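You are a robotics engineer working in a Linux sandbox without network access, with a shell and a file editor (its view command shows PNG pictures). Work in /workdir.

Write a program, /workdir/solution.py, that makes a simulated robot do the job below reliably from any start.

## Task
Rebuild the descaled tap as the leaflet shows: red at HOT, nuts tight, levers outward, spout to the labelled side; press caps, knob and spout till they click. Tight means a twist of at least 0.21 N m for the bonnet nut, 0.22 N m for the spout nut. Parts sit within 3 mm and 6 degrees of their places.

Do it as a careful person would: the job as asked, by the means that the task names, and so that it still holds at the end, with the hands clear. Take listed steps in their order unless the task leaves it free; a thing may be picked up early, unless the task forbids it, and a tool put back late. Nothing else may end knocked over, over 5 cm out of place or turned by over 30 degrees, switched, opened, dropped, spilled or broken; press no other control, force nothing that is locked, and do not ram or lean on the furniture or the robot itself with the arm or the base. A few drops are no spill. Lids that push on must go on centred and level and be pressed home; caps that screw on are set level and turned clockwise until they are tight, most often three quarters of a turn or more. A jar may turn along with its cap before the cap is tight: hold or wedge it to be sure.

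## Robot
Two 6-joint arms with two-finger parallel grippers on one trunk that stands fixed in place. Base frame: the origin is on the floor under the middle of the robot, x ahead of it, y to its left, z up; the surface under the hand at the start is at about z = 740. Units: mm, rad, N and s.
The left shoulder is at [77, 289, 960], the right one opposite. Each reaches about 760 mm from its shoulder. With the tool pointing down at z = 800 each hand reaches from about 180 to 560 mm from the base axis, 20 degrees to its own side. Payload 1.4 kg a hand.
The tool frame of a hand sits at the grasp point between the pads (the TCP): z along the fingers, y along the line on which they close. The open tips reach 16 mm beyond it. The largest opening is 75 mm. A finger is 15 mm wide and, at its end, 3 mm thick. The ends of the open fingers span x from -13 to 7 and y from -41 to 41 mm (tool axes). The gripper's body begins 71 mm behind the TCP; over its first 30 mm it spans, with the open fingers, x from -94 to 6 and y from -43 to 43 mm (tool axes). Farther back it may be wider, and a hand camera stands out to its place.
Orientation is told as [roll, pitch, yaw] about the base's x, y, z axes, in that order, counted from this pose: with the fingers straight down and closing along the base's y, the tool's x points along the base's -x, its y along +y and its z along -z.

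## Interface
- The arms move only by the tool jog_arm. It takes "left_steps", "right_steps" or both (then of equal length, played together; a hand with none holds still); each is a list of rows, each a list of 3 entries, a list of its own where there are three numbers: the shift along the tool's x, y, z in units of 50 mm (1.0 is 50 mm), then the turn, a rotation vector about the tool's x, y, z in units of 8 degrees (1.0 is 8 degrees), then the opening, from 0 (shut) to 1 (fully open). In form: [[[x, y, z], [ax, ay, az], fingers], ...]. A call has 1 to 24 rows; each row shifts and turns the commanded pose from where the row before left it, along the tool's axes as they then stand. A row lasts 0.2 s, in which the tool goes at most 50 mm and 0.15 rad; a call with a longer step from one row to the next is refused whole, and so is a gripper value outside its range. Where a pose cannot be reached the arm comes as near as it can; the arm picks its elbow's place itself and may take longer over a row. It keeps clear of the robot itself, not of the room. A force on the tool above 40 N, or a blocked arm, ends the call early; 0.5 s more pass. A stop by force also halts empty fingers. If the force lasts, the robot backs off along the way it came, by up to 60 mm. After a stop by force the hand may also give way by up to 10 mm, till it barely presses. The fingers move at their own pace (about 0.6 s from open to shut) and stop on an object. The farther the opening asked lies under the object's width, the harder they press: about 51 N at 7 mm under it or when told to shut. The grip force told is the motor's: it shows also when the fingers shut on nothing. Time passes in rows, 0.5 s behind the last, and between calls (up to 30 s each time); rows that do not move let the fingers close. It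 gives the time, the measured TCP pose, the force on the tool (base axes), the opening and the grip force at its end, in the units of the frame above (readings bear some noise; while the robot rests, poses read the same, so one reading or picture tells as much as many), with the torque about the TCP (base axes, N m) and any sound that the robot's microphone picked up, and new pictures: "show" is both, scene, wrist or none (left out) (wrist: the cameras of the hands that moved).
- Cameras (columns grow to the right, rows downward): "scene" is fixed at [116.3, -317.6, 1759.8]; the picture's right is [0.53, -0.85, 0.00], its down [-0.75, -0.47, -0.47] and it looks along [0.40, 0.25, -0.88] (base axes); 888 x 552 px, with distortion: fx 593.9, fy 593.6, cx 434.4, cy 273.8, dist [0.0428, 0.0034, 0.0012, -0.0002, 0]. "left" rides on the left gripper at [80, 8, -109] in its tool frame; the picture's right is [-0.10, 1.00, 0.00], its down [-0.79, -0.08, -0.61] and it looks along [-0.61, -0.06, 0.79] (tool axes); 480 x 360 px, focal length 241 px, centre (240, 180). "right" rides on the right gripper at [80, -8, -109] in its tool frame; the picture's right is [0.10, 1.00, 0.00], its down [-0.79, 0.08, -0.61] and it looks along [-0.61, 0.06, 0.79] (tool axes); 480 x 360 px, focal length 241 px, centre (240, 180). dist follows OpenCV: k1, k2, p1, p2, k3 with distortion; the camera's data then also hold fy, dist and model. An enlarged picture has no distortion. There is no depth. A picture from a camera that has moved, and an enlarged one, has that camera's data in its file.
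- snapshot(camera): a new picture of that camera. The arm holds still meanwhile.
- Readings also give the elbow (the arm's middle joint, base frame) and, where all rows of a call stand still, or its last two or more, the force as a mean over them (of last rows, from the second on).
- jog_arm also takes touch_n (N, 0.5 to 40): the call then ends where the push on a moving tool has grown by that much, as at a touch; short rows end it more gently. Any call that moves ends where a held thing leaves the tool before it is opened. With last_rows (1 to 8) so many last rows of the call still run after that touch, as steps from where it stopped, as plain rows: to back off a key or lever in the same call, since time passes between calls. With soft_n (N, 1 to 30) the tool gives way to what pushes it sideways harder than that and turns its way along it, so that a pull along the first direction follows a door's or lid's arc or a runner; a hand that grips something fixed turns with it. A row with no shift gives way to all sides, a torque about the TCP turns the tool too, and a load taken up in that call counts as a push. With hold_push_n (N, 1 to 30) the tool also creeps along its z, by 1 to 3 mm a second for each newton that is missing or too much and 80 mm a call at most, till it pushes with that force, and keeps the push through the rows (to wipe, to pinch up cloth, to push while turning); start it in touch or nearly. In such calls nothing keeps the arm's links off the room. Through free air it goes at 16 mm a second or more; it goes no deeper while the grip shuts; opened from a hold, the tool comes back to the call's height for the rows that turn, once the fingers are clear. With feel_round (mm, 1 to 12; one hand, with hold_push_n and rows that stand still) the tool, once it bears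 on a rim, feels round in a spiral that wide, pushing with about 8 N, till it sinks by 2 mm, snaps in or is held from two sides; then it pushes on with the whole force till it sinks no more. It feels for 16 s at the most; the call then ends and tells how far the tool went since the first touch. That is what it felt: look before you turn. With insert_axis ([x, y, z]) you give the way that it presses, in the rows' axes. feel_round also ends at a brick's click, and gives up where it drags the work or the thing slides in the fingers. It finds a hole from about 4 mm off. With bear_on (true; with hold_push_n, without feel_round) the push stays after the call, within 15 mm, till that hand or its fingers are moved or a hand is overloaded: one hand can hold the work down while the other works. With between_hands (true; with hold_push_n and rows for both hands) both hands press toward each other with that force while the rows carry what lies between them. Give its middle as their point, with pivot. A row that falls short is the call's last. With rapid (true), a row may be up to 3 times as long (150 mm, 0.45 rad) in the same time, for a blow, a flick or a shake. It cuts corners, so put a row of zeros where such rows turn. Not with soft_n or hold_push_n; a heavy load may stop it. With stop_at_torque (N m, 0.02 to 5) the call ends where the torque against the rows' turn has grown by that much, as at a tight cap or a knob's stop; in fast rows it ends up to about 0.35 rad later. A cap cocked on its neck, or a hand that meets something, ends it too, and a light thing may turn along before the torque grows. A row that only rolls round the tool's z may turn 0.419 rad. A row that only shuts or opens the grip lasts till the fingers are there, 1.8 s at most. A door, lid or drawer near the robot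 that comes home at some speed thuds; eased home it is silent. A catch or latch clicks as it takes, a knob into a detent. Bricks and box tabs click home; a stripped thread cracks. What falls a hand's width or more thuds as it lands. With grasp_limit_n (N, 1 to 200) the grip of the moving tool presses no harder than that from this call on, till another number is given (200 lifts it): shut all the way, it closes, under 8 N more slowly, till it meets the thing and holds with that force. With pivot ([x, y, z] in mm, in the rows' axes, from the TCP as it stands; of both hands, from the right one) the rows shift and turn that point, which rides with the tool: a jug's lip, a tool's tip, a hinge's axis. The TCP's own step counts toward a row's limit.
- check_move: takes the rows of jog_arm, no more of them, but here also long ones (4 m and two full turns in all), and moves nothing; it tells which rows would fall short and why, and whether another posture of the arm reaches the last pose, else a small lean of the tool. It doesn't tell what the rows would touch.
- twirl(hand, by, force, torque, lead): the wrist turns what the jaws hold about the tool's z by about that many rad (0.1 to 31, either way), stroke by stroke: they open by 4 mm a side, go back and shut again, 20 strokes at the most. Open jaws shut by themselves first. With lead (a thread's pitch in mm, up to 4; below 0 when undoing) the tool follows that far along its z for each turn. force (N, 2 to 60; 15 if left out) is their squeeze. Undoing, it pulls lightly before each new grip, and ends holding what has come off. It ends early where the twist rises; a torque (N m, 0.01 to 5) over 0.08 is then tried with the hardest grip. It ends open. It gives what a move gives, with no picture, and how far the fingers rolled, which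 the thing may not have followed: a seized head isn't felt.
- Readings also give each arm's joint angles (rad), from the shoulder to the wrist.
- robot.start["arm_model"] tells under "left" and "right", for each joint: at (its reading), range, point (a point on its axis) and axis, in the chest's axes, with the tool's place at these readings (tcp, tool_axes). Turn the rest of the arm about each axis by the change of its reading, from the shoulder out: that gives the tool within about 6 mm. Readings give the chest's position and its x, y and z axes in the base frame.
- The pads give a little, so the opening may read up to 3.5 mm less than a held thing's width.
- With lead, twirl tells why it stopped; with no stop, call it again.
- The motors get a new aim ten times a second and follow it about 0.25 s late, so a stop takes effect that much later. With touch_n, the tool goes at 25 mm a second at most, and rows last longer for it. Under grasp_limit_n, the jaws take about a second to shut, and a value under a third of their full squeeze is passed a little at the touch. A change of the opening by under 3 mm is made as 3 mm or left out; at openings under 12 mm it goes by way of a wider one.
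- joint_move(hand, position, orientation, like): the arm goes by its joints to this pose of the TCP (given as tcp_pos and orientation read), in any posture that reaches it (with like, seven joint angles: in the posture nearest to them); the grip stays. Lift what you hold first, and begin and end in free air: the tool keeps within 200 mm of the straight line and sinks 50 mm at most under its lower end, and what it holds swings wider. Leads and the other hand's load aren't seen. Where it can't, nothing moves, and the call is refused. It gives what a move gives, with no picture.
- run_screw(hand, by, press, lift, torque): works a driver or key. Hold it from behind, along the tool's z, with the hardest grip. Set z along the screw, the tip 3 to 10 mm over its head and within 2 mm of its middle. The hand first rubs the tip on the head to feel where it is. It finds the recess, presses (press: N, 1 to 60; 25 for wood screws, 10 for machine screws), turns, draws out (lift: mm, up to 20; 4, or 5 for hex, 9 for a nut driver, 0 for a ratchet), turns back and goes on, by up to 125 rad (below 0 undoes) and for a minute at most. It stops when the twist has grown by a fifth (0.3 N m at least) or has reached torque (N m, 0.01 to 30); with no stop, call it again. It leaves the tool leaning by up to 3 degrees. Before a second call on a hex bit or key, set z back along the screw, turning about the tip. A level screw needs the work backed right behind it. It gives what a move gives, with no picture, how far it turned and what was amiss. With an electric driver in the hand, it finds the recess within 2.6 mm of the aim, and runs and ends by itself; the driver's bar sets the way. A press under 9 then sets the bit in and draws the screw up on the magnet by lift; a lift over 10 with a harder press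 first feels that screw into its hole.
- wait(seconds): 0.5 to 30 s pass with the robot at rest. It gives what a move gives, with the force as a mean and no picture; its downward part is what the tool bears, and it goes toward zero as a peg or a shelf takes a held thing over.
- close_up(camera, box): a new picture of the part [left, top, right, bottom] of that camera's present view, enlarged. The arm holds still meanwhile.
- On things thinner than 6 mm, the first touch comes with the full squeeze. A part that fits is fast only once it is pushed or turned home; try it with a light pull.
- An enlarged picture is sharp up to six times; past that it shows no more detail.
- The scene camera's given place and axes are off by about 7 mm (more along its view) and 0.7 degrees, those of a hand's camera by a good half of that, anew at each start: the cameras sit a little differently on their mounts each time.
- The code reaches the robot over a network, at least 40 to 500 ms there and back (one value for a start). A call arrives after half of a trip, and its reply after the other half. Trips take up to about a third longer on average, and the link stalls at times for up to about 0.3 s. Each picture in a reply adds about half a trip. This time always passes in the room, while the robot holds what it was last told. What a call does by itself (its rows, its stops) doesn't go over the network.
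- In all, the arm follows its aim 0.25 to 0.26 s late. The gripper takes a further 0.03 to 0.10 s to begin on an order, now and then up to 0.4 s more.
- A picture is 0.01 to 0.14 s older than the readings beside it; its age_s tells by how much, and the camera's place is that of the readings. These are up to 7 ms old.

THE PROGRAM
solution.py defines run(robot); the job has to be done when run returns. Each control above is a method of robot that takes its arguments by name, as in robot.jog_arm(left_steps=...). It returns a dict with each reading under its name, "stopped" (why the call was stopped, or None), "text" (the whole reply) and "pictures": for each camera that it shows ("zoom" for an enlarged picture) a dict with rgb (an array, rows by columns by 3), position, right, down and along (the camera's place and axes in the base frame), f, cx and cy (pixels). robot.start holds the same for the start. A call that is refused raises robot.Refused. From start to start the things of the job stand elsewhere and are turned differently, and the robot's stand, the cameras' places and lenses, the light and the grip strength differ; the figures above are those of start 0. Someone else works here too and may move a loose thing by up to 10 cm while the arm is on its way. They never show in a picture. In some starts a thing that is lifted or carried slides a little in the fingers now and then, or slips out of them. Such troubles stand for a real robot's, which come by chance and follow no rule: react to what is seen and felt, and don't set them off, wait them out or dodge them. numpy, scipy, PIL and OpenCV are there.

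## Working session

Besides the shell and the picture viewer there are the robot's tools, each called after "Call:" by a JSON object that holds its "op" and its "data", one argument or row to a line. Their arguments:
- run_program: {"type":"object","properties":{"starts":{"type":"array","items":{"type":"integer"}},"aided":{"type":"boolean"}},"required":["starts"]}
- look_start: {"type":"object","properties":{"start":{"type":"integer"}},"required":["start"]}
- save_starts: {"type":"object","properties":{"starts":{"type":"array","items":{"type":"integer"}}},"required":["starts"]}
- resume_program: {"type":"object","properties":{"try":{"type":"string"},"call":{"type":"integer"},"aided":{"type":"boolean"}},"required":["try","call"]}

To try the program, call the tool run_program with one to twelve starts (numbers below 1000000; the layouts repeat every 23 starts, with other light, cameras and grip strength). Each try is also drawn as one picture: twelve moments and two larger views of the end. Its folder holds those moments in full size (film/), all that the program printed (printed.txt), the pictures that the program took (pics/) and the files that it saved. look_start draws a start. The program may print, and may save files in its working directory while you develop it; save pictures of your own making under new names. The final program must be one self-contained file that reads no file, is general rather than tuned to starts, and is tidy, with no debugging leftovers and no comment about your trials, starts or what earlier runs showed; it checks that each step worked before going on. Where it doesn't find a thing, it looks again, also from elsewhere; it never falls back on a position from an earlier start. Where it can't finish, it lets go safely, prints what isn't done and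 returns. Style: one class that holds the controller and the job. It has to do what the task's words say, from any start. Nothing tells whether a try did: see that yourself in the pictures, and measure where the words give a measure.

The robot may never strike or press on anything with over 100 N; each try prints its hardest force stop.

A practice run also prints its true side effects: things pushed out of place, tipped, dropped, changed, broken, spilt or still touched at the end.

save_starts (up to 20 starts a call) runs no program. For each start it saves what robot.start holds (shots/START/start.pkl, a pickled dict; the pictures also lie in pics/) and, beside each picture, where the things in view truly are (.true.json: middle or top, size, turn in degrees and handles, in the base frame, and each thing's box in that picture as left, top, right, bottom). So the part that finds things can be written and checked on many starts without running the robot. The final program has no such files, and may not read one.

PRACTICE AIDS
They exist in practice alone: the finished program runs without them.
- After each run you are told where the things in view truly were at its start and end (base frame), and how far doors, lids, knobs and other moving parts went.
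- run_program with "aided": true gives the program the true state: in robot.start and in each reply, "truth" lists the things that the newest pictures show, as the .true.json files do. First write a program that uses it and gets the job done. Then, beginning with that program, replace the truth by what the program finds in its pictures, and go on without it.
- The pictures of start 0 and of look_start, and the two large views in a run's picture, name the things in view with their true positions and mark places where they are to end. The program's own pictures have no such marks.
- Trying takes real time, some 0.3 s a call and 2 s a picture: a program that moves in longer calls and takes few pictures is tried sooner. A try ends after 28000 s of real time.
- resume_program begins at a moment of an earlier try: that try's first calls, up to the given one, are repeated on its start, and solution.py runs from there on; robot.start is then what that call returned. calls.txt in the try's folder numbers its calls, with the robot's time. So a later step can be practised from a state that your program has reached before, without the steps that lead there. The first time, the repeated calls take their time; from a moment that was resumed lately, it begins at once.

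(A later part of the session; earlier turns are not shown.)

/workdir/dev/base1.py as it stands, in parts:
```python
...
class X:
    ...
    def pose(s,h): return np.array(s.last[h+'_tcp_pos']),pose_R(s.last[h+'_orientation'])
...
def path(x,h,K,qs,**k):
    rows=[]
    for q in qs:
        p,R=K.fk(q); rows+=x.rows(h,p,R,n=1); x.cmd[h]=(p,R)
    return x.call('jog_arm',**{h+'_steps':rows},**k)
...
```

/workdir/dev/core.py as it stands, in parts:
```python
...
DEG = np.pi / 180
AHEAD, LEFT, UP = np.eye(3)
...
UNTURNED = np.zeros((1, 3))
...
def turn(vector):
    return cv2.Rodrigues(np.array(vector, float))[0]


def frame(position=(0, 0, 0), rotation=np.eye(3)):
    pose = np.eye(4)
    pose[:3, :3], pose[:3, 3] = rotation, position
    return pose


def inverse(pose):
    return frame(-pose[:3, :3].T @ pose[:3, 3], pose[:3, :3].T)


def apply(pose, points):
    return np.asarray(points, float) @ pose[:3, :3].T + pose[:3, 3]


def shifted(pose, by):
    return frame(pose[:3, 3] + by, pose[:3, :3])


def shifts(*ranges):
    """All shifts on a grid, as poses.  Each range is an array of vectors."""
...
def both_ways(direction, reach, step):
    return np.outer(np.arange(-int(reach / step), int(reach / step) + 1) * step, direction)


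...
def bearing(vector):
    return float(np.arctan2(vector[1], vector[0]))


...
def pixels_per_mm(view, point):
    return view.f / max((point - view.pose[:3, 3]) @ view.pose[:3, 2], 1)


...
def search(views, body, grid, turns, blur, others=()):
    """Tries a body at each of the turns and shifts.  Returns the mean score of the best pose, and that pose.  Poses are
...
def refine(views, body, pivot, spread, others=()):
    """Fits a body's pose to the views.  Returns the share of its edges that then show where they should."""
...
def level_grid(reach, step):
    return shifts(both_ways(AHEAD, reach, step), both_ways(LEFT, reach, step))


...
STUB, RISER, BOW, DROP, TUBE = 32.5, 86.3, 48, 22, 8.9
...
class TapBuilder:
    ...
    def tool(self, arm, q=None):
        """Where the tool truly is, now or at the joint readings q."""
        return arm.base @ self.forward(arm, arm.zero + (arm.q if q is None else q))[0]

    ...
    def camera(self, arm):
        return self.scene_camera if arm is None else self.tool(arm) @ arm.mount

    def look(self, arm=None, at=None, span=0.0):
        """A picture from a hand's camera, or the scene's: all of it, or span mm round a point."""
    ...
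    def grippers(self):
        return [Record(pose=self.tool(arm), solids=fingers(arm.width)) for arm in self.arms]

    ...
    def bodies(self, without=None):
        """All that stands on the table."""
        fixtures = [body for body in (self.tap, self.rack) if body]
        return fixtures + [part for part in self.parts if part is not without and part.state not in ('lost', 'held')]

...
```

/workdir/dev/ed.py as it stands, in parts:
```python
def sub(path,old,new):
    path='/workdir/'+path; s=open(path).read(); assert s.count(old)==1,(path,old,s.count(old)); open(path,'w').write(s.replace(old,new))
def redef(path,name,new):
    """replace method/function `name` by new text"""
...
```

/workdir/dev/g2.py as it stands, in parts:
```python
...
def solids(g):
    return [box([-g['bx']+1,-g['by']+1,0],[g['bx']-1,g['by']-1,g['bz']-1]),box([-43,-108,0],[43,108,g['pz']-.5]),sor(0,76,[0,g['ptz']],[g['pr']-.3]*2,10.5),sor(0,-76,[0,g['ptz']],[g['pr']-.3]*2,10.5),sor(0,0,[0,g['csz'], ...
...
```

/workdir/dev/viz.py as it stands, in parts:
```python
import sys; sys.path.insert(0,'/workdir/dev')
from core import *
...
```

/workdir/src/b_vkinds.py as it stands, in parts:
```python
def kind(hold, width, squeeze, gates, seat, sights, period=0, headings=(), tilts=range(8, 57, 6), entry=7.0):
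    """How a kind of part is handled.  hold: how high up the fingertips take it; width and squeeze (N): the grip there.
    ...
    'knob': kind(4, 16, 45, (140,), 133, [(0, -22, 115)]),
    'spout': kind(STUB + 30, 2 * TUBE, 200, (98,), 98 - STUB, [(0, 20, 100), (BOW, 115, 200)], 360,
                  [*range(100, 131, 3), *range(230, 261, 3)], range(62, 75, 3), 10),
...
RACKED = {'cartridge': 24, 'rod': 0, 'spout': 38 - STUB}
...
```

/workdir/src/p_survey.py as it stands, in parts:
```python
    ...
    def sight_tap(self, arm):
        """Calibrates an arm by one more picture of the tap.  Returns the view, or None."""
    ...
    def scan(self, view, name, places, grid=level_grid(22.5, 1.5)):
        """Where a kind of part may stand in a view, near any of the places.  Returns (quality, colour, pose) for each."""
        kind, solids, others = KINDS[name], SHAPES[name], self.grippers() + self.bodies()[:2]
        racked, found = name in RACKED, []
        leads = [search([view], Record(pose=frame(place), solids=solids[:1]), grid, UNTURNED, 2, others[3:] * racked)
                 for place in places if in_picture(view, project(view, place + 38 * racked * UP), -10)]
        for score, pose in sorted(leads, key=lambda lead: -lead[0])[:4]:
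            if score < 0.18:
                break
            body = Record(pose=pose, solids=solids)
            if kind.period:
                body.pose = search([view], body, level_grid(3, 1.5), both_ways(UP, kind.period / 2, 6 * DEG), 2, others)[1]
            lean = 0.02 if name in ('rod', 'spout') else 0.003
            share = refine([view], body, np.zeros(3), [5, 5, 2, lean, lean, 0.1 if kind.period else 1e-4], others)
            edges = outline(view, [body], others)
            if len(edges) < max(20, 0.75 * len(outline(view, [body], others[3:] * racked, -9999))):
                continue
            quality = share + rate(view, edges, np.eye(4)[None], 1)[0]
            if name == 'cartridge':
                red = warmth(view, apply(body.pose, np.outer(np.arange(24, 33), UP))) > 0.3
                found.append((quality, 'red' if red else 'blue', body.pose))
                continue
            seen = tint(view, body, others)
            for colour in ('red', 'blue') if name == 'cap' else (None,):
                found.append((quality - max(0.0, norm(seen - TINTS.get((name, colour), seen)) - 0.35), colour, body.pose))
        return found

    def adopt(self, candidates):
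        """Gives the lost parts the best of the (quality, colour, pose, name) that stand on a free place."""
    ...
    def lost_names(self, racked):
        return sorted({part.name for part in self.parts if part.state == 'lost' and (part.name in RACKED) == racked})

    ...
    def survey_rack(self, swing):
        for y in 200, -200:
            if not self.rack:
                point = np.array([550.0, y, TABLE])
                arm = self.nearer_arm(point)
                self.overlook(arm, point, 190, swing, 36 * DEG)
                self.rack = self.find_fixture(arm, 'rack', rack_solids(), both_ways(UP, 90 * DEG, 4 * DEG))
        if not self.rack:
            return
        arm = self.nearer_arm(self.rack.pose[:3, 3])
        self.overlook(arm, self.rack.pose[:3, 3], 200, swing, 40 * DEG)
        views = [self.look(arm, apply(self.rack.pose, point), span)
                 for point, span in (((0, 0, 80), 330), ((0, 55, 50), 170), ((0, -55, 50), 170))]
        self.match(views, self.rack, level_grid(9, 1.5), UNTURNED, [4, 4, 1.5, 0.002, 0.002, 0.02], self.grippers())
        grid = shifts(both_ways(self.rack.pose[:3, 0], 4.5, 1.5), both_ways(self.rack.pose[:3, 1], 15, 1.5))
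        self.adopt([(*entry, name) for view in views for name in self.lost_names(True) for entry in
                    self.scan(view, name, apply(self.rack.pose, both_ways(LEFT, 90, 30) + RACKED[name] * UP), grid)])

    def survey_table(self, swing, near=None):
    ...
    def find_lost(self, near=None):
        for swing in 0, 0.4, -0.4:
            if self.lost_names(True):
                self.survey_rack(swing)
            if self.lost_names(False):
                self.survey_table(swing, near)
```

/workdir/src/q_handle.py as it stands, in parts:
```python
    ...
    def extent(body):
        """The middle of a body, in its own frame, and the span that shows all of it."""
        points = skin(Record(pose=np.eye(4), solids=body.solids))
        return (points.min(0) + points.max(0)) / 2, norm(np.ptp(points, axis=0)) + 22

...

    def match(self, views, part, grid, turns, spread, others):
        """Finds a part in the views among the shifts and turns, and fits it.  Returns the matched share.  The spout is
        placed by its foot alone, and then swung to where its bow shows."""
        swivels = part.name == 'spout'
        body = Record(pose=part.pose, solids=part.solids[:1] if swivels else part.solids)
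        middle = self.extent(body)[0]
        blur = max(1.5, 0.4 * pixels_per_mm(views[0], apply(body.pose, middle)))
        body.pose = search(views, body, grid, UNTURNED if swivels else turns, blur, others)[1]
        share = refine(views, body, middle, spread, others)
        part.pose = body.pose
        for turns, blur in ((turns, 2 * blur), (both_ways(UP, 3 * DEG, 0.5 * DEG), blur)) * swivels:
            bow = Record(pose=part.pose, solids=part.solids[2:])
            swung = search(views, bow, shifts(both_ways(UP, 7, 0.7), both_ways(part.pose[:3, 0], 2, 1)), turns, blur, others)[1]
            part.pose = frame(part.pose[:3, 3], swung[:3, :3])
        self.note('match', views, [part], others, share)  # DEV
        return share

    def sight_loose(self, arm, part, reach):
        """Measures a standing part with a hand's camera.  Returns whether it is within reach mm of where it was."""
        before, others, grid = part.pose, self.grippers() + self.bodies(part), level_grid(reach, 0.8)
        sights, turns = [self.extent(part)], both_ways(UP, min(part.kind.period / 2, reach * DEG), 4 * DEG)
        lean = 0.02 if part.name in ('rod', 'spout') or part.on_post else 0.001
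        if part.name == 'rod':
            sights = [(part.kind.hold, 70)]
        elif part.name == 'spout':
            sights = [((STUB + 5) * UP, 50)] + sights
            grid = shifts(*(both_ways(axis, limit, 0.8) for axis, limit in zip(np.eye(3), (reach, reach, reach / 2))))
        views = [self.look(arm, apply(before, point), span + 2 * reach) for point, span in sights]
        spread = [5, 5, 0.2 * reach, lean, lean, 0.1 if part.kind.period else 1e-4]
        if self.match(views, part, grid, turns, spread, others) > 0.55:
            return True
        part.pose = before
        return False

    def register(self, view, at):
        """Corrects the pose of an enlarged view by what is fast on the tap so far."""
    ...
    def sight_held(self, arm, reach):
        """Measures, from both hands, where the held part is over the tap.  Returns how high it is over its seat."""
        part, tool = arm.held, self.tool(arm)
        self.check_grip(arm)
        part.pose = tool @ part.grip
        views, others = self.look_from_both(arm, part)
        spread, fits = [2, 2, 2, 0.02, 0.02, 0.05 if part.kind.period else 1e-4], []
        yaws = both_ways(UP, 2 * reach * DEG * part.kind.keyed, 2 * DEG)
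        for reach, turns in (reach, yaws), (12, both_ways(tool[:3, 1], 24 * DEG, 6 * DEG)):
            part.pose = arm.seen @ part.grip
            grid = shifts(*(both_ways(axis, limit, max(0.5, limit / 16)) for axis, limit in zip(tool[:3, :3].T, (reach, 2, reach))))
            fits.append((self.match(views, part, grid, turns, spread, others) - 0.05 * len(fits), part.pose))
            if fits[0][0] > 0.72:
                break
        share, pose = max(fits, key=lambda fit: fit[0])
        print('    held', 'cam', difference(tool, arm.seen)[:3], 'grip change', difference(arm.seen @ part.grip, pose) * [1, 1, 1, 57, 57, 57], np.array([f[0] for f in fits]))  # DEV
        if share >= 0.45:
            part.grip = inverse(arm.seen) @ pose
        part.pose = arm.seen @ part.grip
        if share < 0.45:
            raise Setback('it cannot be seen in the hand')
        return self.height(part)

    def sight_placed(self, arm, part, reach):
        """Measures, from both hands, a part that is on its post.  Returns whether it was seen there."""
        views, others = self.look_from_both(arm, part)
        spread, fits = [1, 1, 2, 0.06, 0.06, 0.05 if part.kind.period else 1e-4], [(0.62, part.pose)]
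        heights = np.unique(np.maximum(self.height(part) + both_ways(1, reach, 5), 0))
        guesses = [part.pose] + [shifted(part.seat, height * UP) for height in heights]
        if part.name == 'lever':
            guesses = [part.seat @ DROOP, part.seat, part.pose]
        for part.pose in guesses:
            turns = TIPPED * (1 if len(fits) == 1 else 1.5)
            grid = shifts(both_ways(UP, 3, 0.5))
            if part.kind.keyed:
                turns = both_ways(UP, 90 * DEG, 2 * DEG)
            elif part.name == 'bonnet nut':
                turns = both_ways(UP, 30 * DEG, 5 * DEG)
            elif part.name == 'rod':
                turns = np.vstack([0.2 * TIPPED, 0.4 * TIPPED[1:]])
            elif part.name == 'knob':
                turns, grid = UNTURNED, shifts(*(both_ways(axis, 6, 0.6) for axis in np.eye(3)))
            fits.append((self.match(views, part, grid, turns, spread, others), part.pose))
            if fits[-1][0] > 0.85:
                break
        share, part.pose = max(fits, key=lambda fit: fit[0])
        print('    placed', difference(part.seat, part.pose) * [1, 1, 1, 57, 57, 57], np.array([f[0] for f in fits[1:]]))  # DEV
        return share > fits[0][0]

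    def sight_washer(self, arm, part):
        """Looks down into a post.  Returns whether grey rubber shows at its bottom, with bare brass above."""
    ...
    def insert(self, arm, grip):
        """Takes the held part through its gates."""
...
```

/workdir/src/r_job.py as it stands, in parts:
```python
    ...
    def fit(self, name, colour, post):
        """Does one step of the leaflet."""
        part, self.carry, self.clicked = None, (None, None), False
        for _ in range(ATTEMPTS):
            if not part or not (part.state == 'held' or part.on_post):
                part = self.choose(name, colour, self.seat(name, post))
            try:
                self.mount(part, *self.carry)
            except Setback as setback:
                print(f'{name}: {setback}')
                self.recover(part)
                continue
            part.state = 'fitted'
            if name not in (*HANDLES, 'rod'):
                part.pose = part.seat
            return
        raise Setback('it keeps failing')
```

View /workdir/m1.png

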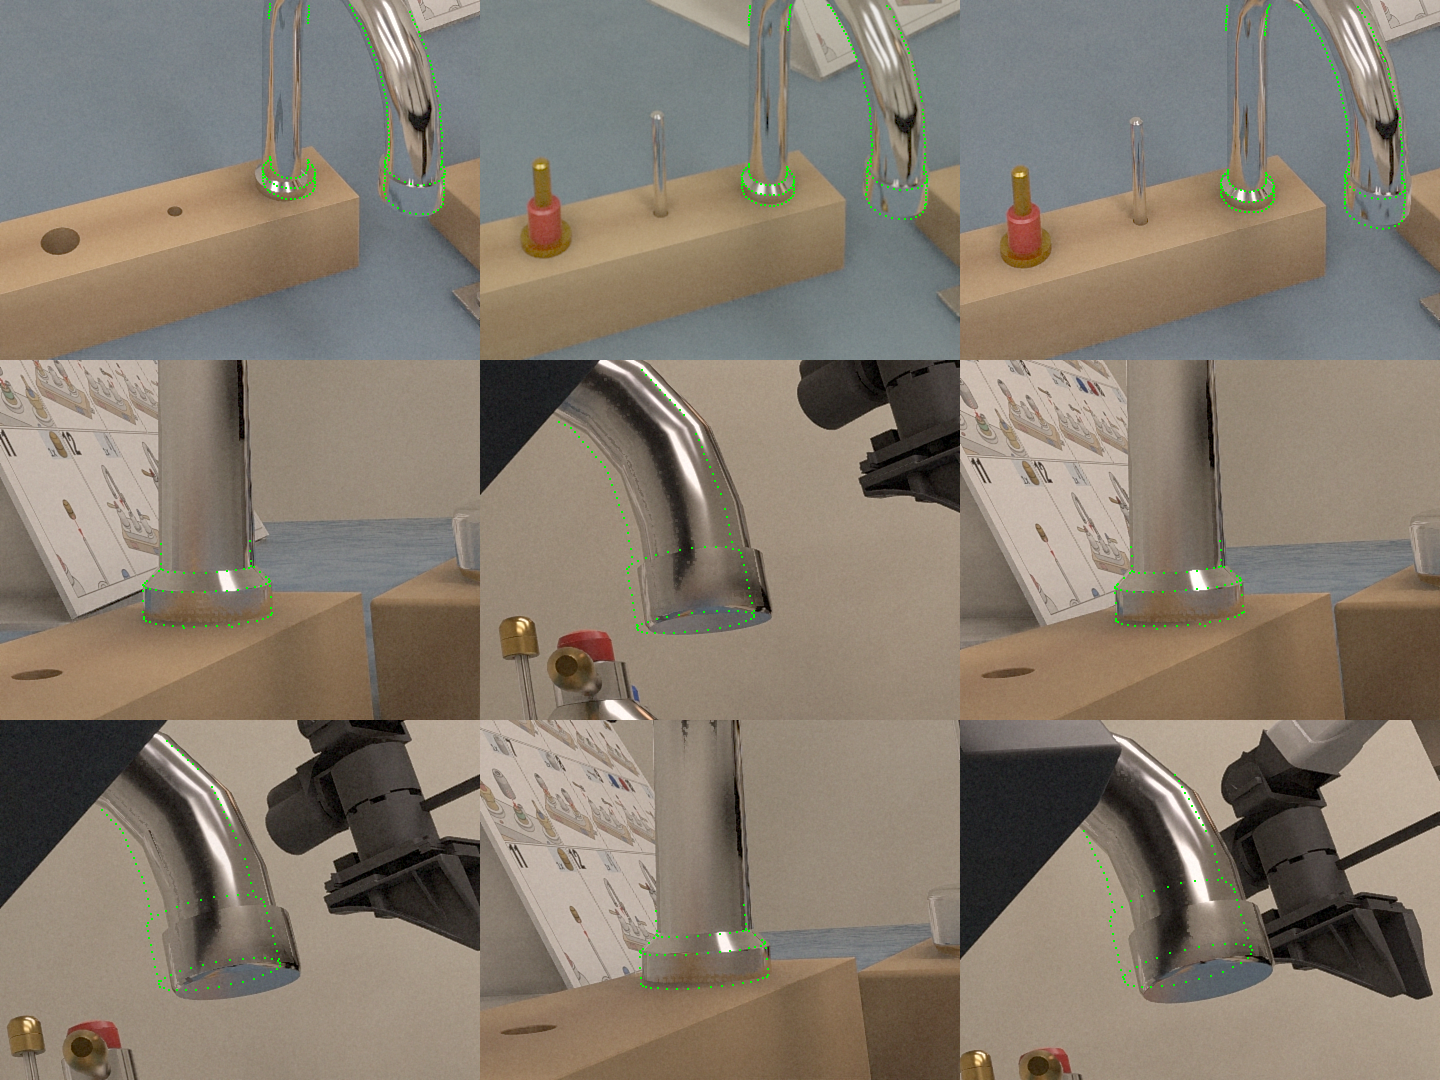

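```bash
cd /workdir && python3 - <<'E'
import sys; sys.path.insert(0,'/workdir/dev')
from ed import *
redef('src/q_handle.py','match','''
    def match(self, views, part, grid, turns, spread, others):
        """Finds a part in the views among the shifts and turns, and fits it.  Returns the matched share.  The spout is
        placed by its foot alone."""
        body = Record(pose=part.pose, solids=part.solids[:1] if part.name == 'spout' else part.solids)
        middle = self.extent(body)[0]
        blur = max(1.5, 0.4 * pixels_per_mm(views[0], apply(body.pose, middle)))
        body.pose = search(views, body, grid, turns, blur, others)[1]
        share = refine(views, body, middle, spread, others)
        part.pose = body.pose
        self.note('match', views, [part], others, share)  # DEV
        return share

    @staticmethod
    def find_bow(views, spout, others):
        """Swings the spout's pose round its riser to where its bow shows.  Returns how well it does."""
        for reach, step, blur in (180, 2.5, 3), (3, 0.5, 1.5):
            bow = Record(pose=spout.pose, solids=spout.solids[2:])
            grid = shifts(both_ways(UP, 4, 0.8), both_ways(spout.pose[:3, 0], 1.6, 0.8))
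            score, swung = search(views, bow, grid, both_ways(spout.pose[:3, 2], reach * DEG, step * DEG), blur, others)
            spout.pose = frame(spout.pose[:3, 3], swung[:3, :3])
        print('    bow', round(score, 2), round(bearing(spout.pose[:3, 0]) / DEG, 1))  # DEV
        return score

    def surroundings(self, part):
        """What may hide a standing part.  The rack is taken as a little lower, lest it seem to hide what stands on it."""
        return self.grippers() + [Record(pose=shifted(body.pose, -5 * UP), solids=body.solids) if body is self.rack else body
                                  for body in self.bodies(part)]
''')
redef('src/q_handle.py','sight_loose','''
    def sight_loose(self, arm, part, reach):
        """Measures a standing part with a hand's camera.  Returns whether it is within reach mm of where it was."""
        before, (middle, span), grid = part.pose, self.extent(part), level_grid(reach, 0.8)
        turns = both_ways(UP, min(part.kind.period / 2, reach * DEG), 4 * DEG)
        lean = 0.02 if part.name == 'rod' or part.on_post else 0.001
        spread = [5, 5, 0.2 * reach, lean, lean, 0.1 if part.kind.period else 1e-4]
        if part.name == 'rod':
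            middle, span = part.kind.hold, 70
        elif part.name == 'spout':
            middle, span, turns, spread = STUB * UP, 50, UNTURNED, [0.3, 0.3, 0.3, 1e-4, 1e-4, 1e-4]
            grid = shifts(both_ways(self.tool(arm)[:3, 1], reach, 0.4), both_ways(UP, reach / 2, 0.4))
        view = self.look(arm, apply(before, middle), span + 2 * reach)
        if self.match([view], part, grid, turns, spread, self.surroundings(part)) > 0.55:
            return True
        part.pose = before
        return False
''')
sub('src/q_handle.py',"part.kind.keyed, 2 * DEG)","(part.name == 'lever'), 3 * DEG)")
sub('src/q_handle.py',"""            if part.kind.keyed:
                turns = both_ways(UP, 90 * DEG, 2 * DEG)""","""            if part.name == 'lever':
                turns = both_ways(UP, 90 * DEG, 2 * DEG)""")
sub('src/q_handle.py',"elif part.name == 'rod':\n                turns = np","elif part.name in ('rod', 'spout'):\n                turns = np")
sub('src/q_handle.py',"""        return share > fits[0][0]

    def sight_washer""","""        return share > fits[0][0] and (part.name != 'spout' or self.find_bow(views, part, others) > 0.3)

    def sight_washer""")
sub('src/q_handle.py',"""        if part.name == 'spout':
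            self.sight_tap(arm)
""","")
sub('src/p_survey.py',"""        self.adopt([(*entry, name) for view in views for name in self.lost_names(True) for entry in
                    self.scan(view, name, apply(self.rack.pose, both_ways(LEFT, 90, 30) + RACKED[name] * UP), grid)])
""","""        self.adopt([(*entry, name) for view in views for name in self.lost_names(True) if name != 'spout' for entry in
                    self.scan(view, name, apply(self.rack.pose, both_ways(LEFT, 90, 30) + RACKED[name] * UP), grid)])
        if 'spout' in self.lost_names(True):
            self.survey_spout(arm, views[0])

    def survey_spout(self, arm, view):
        \"\"\"The spout stands somewhere along the rack, and sags a little toward its outlet.\"\"\"
        spout = self.parts[-1]
        spout.pose, others = self.rack.pose @ frame(RACKED['spout'] * UP, turn(2 * DEG * LEFT)), self.surroundings(spout)
        grid = shifts(both_ways(self.rack.pose[:3, 0], 1.5, 1.5), both_ways(self.rack.pose[:3, 1], 95, 1))
        spout.pose = search([view], spout, grid, both_ways(UP, np.pi, 3 * DEG), 1.5, others)[1]
        views = [self.look(arm, apply(spout.pose, [x, 0, z]), span) for x, z, span in spout.kind.sights]
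        share = self.match(views[:1], spout, level_grid(14, 0.6), UNTURNED, [2, 2, 0.3, 1e-4, 1e-4, 1e-4], others)
        print('    spout', apply(inverse(self.rack.pose), spout.pose[:3, 3]), round(share, 2))  # DEV
        if share > 0.6 and self.find_bow(views, spout, others) > 0.3:
            spout.pose = frame(spout.pose[:3, 3], turn(bearing(spout.pose[:3, 0]) * UP) @ turn(2 * DEG * LEFT))
            spout.state = 'loose'
""")
sub('src/p_survey.py',"lean = 0.02 if name in ('rod', 'spout') else 0.003","lean = 0.02 if name == 'rod' else 0.003")
sub('src/b_vkinds.py',"[(0, 20, 100), (BOW, 115, 200)]","[(0, 22, 90), (BOW, 120, 170)]")
sub('src/r_job.py',"""        part, self.carry, self.clicked = None, (None, None), False
""","""        part, self.carry, self.clicked = None, (None, None), False
        if name == 'spout':
            self.parts[-1].state = 'lost'
            self.find_lost()
""")
E
dev/go.sh 038_start4 18 19 20
```

```text
== checkpoint 18 call 1760 t 3157.3
```

Call:
{"op": "resume_program", "data": {
  "try": "038_start4",
  "call": 1760
}}

```text
start 4: the program ran to its end; ended at 3974 s after 519 calls; force stops 0; side effects: none; picture: runs/042_start4/film.png
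truly, at the start (base frame, mm): trim ring middle [406.0, -224.0, 744.0], turned -99.0 degrees; trim ring middle [378.0, -322.0, 744.0], turned -89.0 degrees; trim ring middle [421.0, -468.0, 744.0], turned -68.0 degrees; seat washer middle [407.0, 106.0, 745.0], turned -110.0 degrees; red cartridge middle [585.0, 220.0, 791.0], turned -90.0 degrees; valve bell middle [456.0, -318.0, 761.0], turned -94.0 degrees; tap lever middle [654.0, -234.0, 746.0], turned -107.0 degrees; seat washer middle [395.0, 159.0, 745.0], turned -57.0 degrees; blue cartridge middle [585.0, 275.0, 791.0], turned -90.0 degrees; valve bell middle [466.0, -394.0, 761.0], turned -99.0 degrees; tap lever middle [647.0, -447.0, 746.0], turned -127.0 degrees; spout seal middle [421.0, 46.0, 745.0], turned -59.0 degrees; lift rod middle [585.0, 165.0, 785.0], turned -90.0 degrees; bonnet nut middle [490.0, 169.0, 747.0], turned -106.0 degrees; red index cap middle [553.0, -404.0, 746.0], turned -92.0 degrees; bonnet nut middle [437.0, 271.0, 747.0], turned -120.0 degrees
truly, at the end (base frame, mm): trim ring middle [519.0, -101.0, 794.0], turned -101.0 degrees; trim ring middle [519.0, -24.0, 794.0], turned -54.0 degrees; trim ring middle [520.0, -176.0, 794.0], turned -29.0 degrees; valve bell middle [519.0, -24.0, 819.0], turned -58.0 degrees; tap lever middle [521.0, -202.0, 846.0], turned -88.0 degrees; valve bell middle [519.0, -176.0, 819.0], turned -70.0 degrees; tap lever middle [520.0, 2.0, 846.0], turned 90.0 degrees; lift rod middle [553.0, -101.0, 835.0], turned -89.0 degrees; red index cap middle [520.0, -24.0, 860.0], turned -49.0 degrees; blue index cap middle [520.0, -176.0, 860.0], turned -48.0 degrees; spout nut middle [520.0, -100.0, 818.0], turned -36.0 degrees; swan neck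 spout middle [473.0, -97.0, 894.0], turned -94.0 degrees; rod knob middle [553.0, -101.0, 882.0], turned -68.0 degrees
-0.17  0.    0.02] [0.78]
    bear 8 [-2.4  2.9  9. ]
    held cam [-4.86 -0.54  4.05] grip change [ 0.97 -2.19 -0.17  0.36 -0.13 -0.03] [0.79]
    bear 11 [-4.4  3.4 13.7]
    held cam [-2.69 -0.15  6.13] grip change [-0.42  0.26  0.02  0.43  0.34 -0.14] [0.8]
   [2025] jog_arm  ['heard: snap']
    bear 15 [-8.   4.5 17.9]
    held cam [-2.48  0.21  5.78] grip change [ 2.28 -5.27  1.72 -6.82 -1.15 -0.4 ] [0.7  0.74]
    placed [-1.78 -5.5   0.24 -4.77  1.45 -3.77] [0.85]
    bow 0.57 -178.9
spout: it does not go home
    take 1 [ 514.59 -110.5   804.75] [-31.24 -58.    15.53  -0.84   0.48  -1.1 ]
    take 0.35 [ 514.28 -110.26  805.02] [ -7.06 -20.68  10.75   0.04  -0.13  -0.76]
    take 0.07 [ 514.4  -110.23  804.42] [-0.78 -5.78  2.07 -0.23 -0.24 -0.46]
    settled [ 0.09 -1.58  0.33 -1.37 -0.75 -0.97]
    width 17.8 52.8
    placed [ 0.27 -0.08 -0.23  0.03 -0.17  0.78] [0.89]
    bow 0.7 176.2
    placed [-0.1  -0.04  0.64 -2.36  0.43 -0.66] [0.93]
    straight? lever True [-0.46 -0.04  0.  ]
    placed [-0.24  0.41  0.31  2.32  0.98  2.48] [0.94]
    straight? lever True [-1.84 -0.39  0.  ]
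    placed [-0.   -0.64 -0.05  0.41  0.88 -0.  ] [0.98]
    straight? knob True [-0.06  0.67  0.  ]
    placed [ 0.53  0.39 -0.07  0.52 -0.3  -4.14] [0.94]
    bow 0.65 177.3
    straight? spout True [-0.08 -4.81  0.  ]
    nudged 21.8 [0.73 5.56 0.96]
    placed [ 0.51  0.18 -0.03  0.27 -0.31 -3.15] [0.95]
    bow 0.65 177.8
    straight? spout True [-0.02 -4.18  0.  ]
    nudged 21.5 [0.53 5.42 2.  ]
    placed [ 0.61  0.08 -0.02  0.26 -0.4  -2.62] [0.95]
    bow 0.65 177.3
    straight? spout True [ 0.   -4.91  0.  ]
    nudged 21.5 [0.44 5.98 2.55]
    placed [ 0.38 -0.11 -0.04 -0.   -0.14 -3.15] [0.96]
    bow 0.62 178.3
    straight? spout True [-0.18 -3.52  0.  ]
    nudged 21.5 [ 0.87  6.05 -3.09]
    placed [ 0.48 -0.12  0.    0.05 -0.32 -2.15] [0.94]
    bow 0.65 177.8
    straight? spout True [ 0.   -4.27  0.  ]
    nudged 21.8 [0.91 5.69 1.47]
    placed [ 0.43 -0.1  -0.03  0.04 -0.23 -2.67] [0.94]
    bow 0.64 177.7
    straight? spout True [-0.09 -4.33  0.  ]
    nudged 21.5 [0.64 5.88 0.73]
    placed [ 0.41 -0.07 -0.03 -0.   -0.19 -2.66] [0.94]
    bow 0.65 177.7
    straight? spout True [-0.15 -4.43  0.  ]
    nudged 21.5 [0.58 5.78 0.2 ]
    placed [ 0.37 -0.11 -0.07 -0.   -0.14 -2.7 ] [0.95]
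    bow 0.62 177.7
    straight? spout True [-0.2  -4.44  0.  ]
askew ['spout']
== checkpoint 19 call 2279 t 3972.4
calls 2279 sim t 3972.4 real 752 cpu 129
```

```bash
cd /workdir && ls && wc -l src/*.py && cat runs/042_start4/printed.txt | head -120
```

```text
__pycache__
dev
exp
m.png
m1.png
m2.png
m3.png
pics
runs
shots
solution.py
src
start0
   100 src/a_head.py
   322 src/b_solids.py
    24 src/b_tap.py
    41 src/b_uparts.py
    52 src/b_vkinds.py
    44 src/c_const.py
   239 src/m_motion.py
    97 src/n_see.py
   169 src/p_plan.py
   186 src/p_survey.py
   358 src/q_handle.py
    54 src/q_screw.py
    76 src/q_swing.py
   117 src/r_job.py
  1879 total
    spout [  0.43 -80.8    5.44] 0.88
    bow 0.41 -178.2
## spout left  tilt 68 yaw -63 -65 call 1768
    take 1 [579.31 113.08 743.97] [-28.21  53.12  24.34   0.24   0.43   0.66]
    take 0.35 [577.37 112.06 744.1 ] [-9.7  20.51  7.26  0.16  0.14  0.2 ]
    take 0.07 [577.97 112.22 743.92] [-1.9   3.46  1.76 -0.05  0.26 -0.06]
    settled [-0.33  0.39  0.69  1.39 -0.35  0.39]
    width 18.1 52.7
    held cam [-3.9  -0.85 -1.61] grip change [ 1.83 -3.49  1.12 -1.75  0.03  0.22] [0.72 0.65]
    line_up 98 h 2.9 [ 8.98 -0.75 -0.    0.37 -1.82  0.39]
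    held cam [-4.62 -1.23 -2.13] grip change [ 0.18 -0.86  0.08 -0.49 -0.2  -0.01] [0.74]
    line_up 98 h 1.3 [ 3.52 -0.83 -0.    0.1  -0.24  0.32]
    held cam [-4.02 -1.04 -2.06] grip change [-0.12  0.14 -0.   -0.16 -0.    0.01] [0.74]
    line_up 98 h 0.7 [ 2.44 -2.23  3.25 -0.21  0.33  0.18]
    held cam [-4.48 -0.92 -2.11] grip change [ 0.06 -0.3  -0.08  0.16  0.    0.03] [0.73]
    line_up 98 h 0.9 [ 2.97 -1.83  3.11 -0.51  0.73  0.12]
    held cam [-5.26 -1.64 -2.15] grip change [-0.04 -0.09 -0.05  0.19  0.21  0.07] [0.74]
    line_up 98 h 0.9 [ 2.97 -2.07  3.13 -0.71  0.97  0.55]
    held cam [-5.41 -1.98 -2.19] grip change [-0.18  0.4   0.05  0.02  0.21  0.05] [0.73]
    line_up 98 h 0.7 [ 2.75 -2.38  3.34 -0.88  1.29  0.59]
    held cam [-5.24 -1.45 -1.95] grip change [ 0.17 -0.71  0.02 -0.36 -0.17 -0.1 ] [0.75]
    line_up 98 h 1.1 [ 2.48 -0.83 -0.   -0.76  1.81  0.05]
    held cam [-5.5  -2.13 -2.09] grip change [-0.13  0.64 -0.04  0.54 -0.11  0.18] [0.73]
    line_up 98 h 0.6 [ 1.89 -2.81  3.37 -1.38  2.47  0.59]
    held cam [-5.2  -1.35 -2.46] grip change [ 0.04 -0.55 -0.01 -0.27  0.14 -0.1 ] [0.75]
    line_up 98 h 1.7 [ 0.87 -2.43 -0.   -1.29  3.02  0.41]
    held cam [-4.92 -1.1  -2.19] grip change [-0.02  0.05  0.   -0.13  0.01 -0.08] [0.77]
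    line_up 98 h 1.3 [-0.76 -2.94 -0.   -1.66  4.25  0.23]
    held cam [-4.65 -1.99 -2.24] grip change [-0.4   1.82 -0.07  1.03 -0.03  0.18] [0.75]
    line_up 98 h 0.5 [ 1.77 -2.61  3.55 -1.72  0.91  0.21]
    held cam [-5.4  -2.12 -1.86] grip change [ 0.1  -0.99  0.   -0.53  0.32 -0.06] [0.73]
    line_up 98 h 3.9 [ 1.16 -1.41 -0.   -1.04  1.3   0.61]
    held cam [-5.59 -1.66 -1.46] grip change [ 0.26 -0.72 -0.13  0.23 -0.17 -0.  ] [0.73]
spout: it does not line up
    held cam [-3.63 -1.04 -1.1 ] grip change [-0.32  0.67  0.15 -0.16 -0.01  0.01] [0.74]
    line_up 98 h 1.7 [ 8.26 -7.52 -0.   -1.21 -1.94  0.23]
    held cam [-6.06 -2.04 -1.9 ] grip change [ 0.25 -0.64 -0.03  0.09  0.23 -0.02] [0.69 0.65]
    line_up 98 h 7.8 [ 2.36  2.74 -3.79  1.32 -0.95  0.29]
    held cam [-5.66 -2.41 -2.02] grip change [-0.23  0.53  0.15 -0.05 -0.09  0.02] [0.69 0.64]
    line_up 98 h 2.7 [ 1.35 -0.75 -0.    0.59 -0.71  0.6 ]
    held cam [-6.   -1.62 -1.64] grip change [ 0.46 -1.2  -0.2   0.03 -0.13  0.03] [0.7  0.65]
    line_up 98 h 3.3 [ 1.71 -0.44 -0.    0.59 -0.81  0.37]
    held cam [-5.89 -2.12 -1.97] grip change [-0.34  0.9   0.06  0.29  0.18 -0.  ] [0.69 0.64]
    line_up 98 h 3.7 [ 0.95 -1.24 -0.    0.57 -0.69  0.42]
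    held cam [-5.27 -2.96 -2.38] grip change [-0.42  1.23 -0.01 -0.16 -0.1   0.04] [0.71 0.67]
    line_up 98 h 3.7 [ 0.73 -1.54 -0.    0.78 -0.48  0.48]
    held cam [-5.29 -2.71 -2.13] grip change [ 0.04 -0.36  0.12  0.16  0.27  0.04] [0.69 0.64]
    line_up 98 h 4.9 [ 0.83 -0.68 -0.    0.91 -0.4   0.45]
    held cam [-5.3  -3.36 -1.92] grip change [-0.16  0.61 -0.06 -0.11 -0.26  0.05] [0.7  0.66]
    line_up 98 h 4.9 [ 0.91 -0.99 -0.    1.25 -0.49  0.42]
    held cam [-5.7  -2.07 -1.91] grip change [ 0.43 -1.34 -0.07  0.09  0.06  0.02] [0.69 0.64]
    line_up 98 h 5.3 [ 1.45 -0.79 -0.    1.24 -0.81  0.7 ]
    held cam [-5.67 -2.91 -2.17] grip change [-0.31  0.78  0.13 -0.1   0.06  0.04] [0.68 0.65]
    line_up 98 h 5.4 [ 1.17 -1.08 -0.    1.43 -0.59  0.54]
    held cam [-4.7  -3.47 -2.23] grip change [-0.23  1.   -0.15  0.3  -0.28  0.08] [0.73]
    line_up 98 h 4.8 [-0.08 -0.84 -0.    1.74 -0.62  0.17]
      dip lead 27 left -4.6 [-1.1  0.7 -0.2]
    held cam [-4.97 -2.83 -0.51] grip change [ 0.43 -1.91  0.1  -0.41  0.12  0.09] [0.77]
    gate 98 at -9.5 [-0.68 -0.41  0.   -1.69  1.96 -0.  ]
    bear 2 [-4.8  3.2  2.2]
    held cam [-5.06 -2.13  0.59] grip change [ 0.6  -0.95  0.15 -0.76  0.12  0.16] [0.75]
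    bear 5 [-3.5  2.5  6.6]
    held cam [-4.03 -3.03  2.37] grip change [-0.57  0.06  0.03 -0.17  0.    0.02] [0.78]
    bear 8 [-2.4  2.9  9. ]
    held cam [-4.86 -0.54  4.05] grip change [ 0.97 -2.19 -0.17  0.36 -0.13 -0.03] [0.79]
    bear 11 [-4.4  3.4 13.7]
    held cam [-2.69 -0.15  6.13] grip change [-0.42  0.26  0.02  0.43  0.34 -0.14] [0.8]
   [2025] jog_arm  ['heard: snap']
    bear 15 [-8.   4.5 17.9]
    held cam [-2.48  0.21  5.78] grip change [ 2.28 -5.27  1.72 -6.82 -1.15 -0.4 ] [0.7  0.74]
    placed [-1.78 -5.5   0.24 -4.77  1.45 -3.77] [0.85]
    bow 0.57 -178.9
spout: it does not go home
    take 1 [ 514.59 -110.5   804.75] [-31.24 -58.    15.53  -0.84   0.48  -1.1 ]
    take 0.35 [ 514.28 -110.26  805.02] [ -7.06 -20.68  10.75   0.04  -0.13  -0.76]
    take 0.07 [ 514.4  -110.23  804.42] [-0.78 -5.78  2.07 -0.23 -0.24 -0.46]
    settled [ 0.09 -1.58  0.33 -1.37 -0.75 -0.97]
    width 17.8 52.8
    placed [ 0.27 -0.08 -0.23  0.03 -0.17  0.78] [0.89]
    bow 0.7 176.2
    placed [-0.1  -0.04  0.64 -2.36  0.43 -0.66] [0.93]
    straight? lever True [-0.46 -0.04  0.  ]
    placed [-0.24  0.41  0.31  2.32  0.98  2.48] [0.94]
    straight? lever True [-1.84 -0.39  0.  ]
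    placed [-0.   -0.64 -0.05  0.41  0.88 -0.  ] [0.98]
    straight? knob True [-0.06  0.67  0.  ]
    placed [ 0.53  0.39 -0.07  0.52 -0.3  -4.14] [0.94]
    bow 0.65 177.3
    straight? spout True [-0.08 -4.81  0.  ]
    nudged 21.8 [0.73 5.56 0.96]
    placed [ 0.51  0.18 -0.03  0.27 -0.31 -3.15] [0.95]
    bow 0.65 177.8
    straight? spout True [-0.02 -4.18  0.  ]
    nudged 21.5 [0.53 5.42 2.  ]
    placed [ 0.61  0.08 -0.02  0.26 -0.4  -2.62] [0.95]
    bow 0.65 177.3
    straight? spout True [ 0.   -4.91  0.  ]
    nudged 21.5 [0.44 5.98 2.55]
    placed [ 0.38 -0.11 -0.04 -0.   -0.14 -3.15] [0.96]
    bow 0.62 178.3
    straight? spout True [-0.18 -3.52  0.  ]
    nudged 21.5 [ 0.87  6.05 -3.09]
    placed [ 0.48 -0.12  0.    0.05 -0.32 -2.15] [0.94]
    bow 0.65 177.8
    straight? spout True [ 0.   -4.27  0.  ]
    nudged 21.8 [0.91 5.69 1.47]
    placed [ 0.43 -0.1  -0.03  0.04 -0.23 -2.67] [0.94]
    bow 0.64 177.7
    straight? spout True [-0.09 -4.33  0.  ]
    nudged 21.5 [0.64 5.88 0.73]
    placed [ 0.41 -0.07 -0.03 -0.   -0.19 -2.66] [0.94]
    bow 0.65 177.7
    straight? spout True [-0.15 -4.43  0.  ]
    nudged 21.5 [0.58 5.78 0.2 ]
    placed [ 0.37 -0.11 -0.07 -0.   -0.14 -2.7 ] [0.95]
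    bow 0.62 177.7
    straight? spout True [-0.2  -4.44  0.  ]
askew ['spout']
== checkpoint 19 call 2279 t 3972.4
calls 2279 sim t 3972.4 real 752 cpu 129
```

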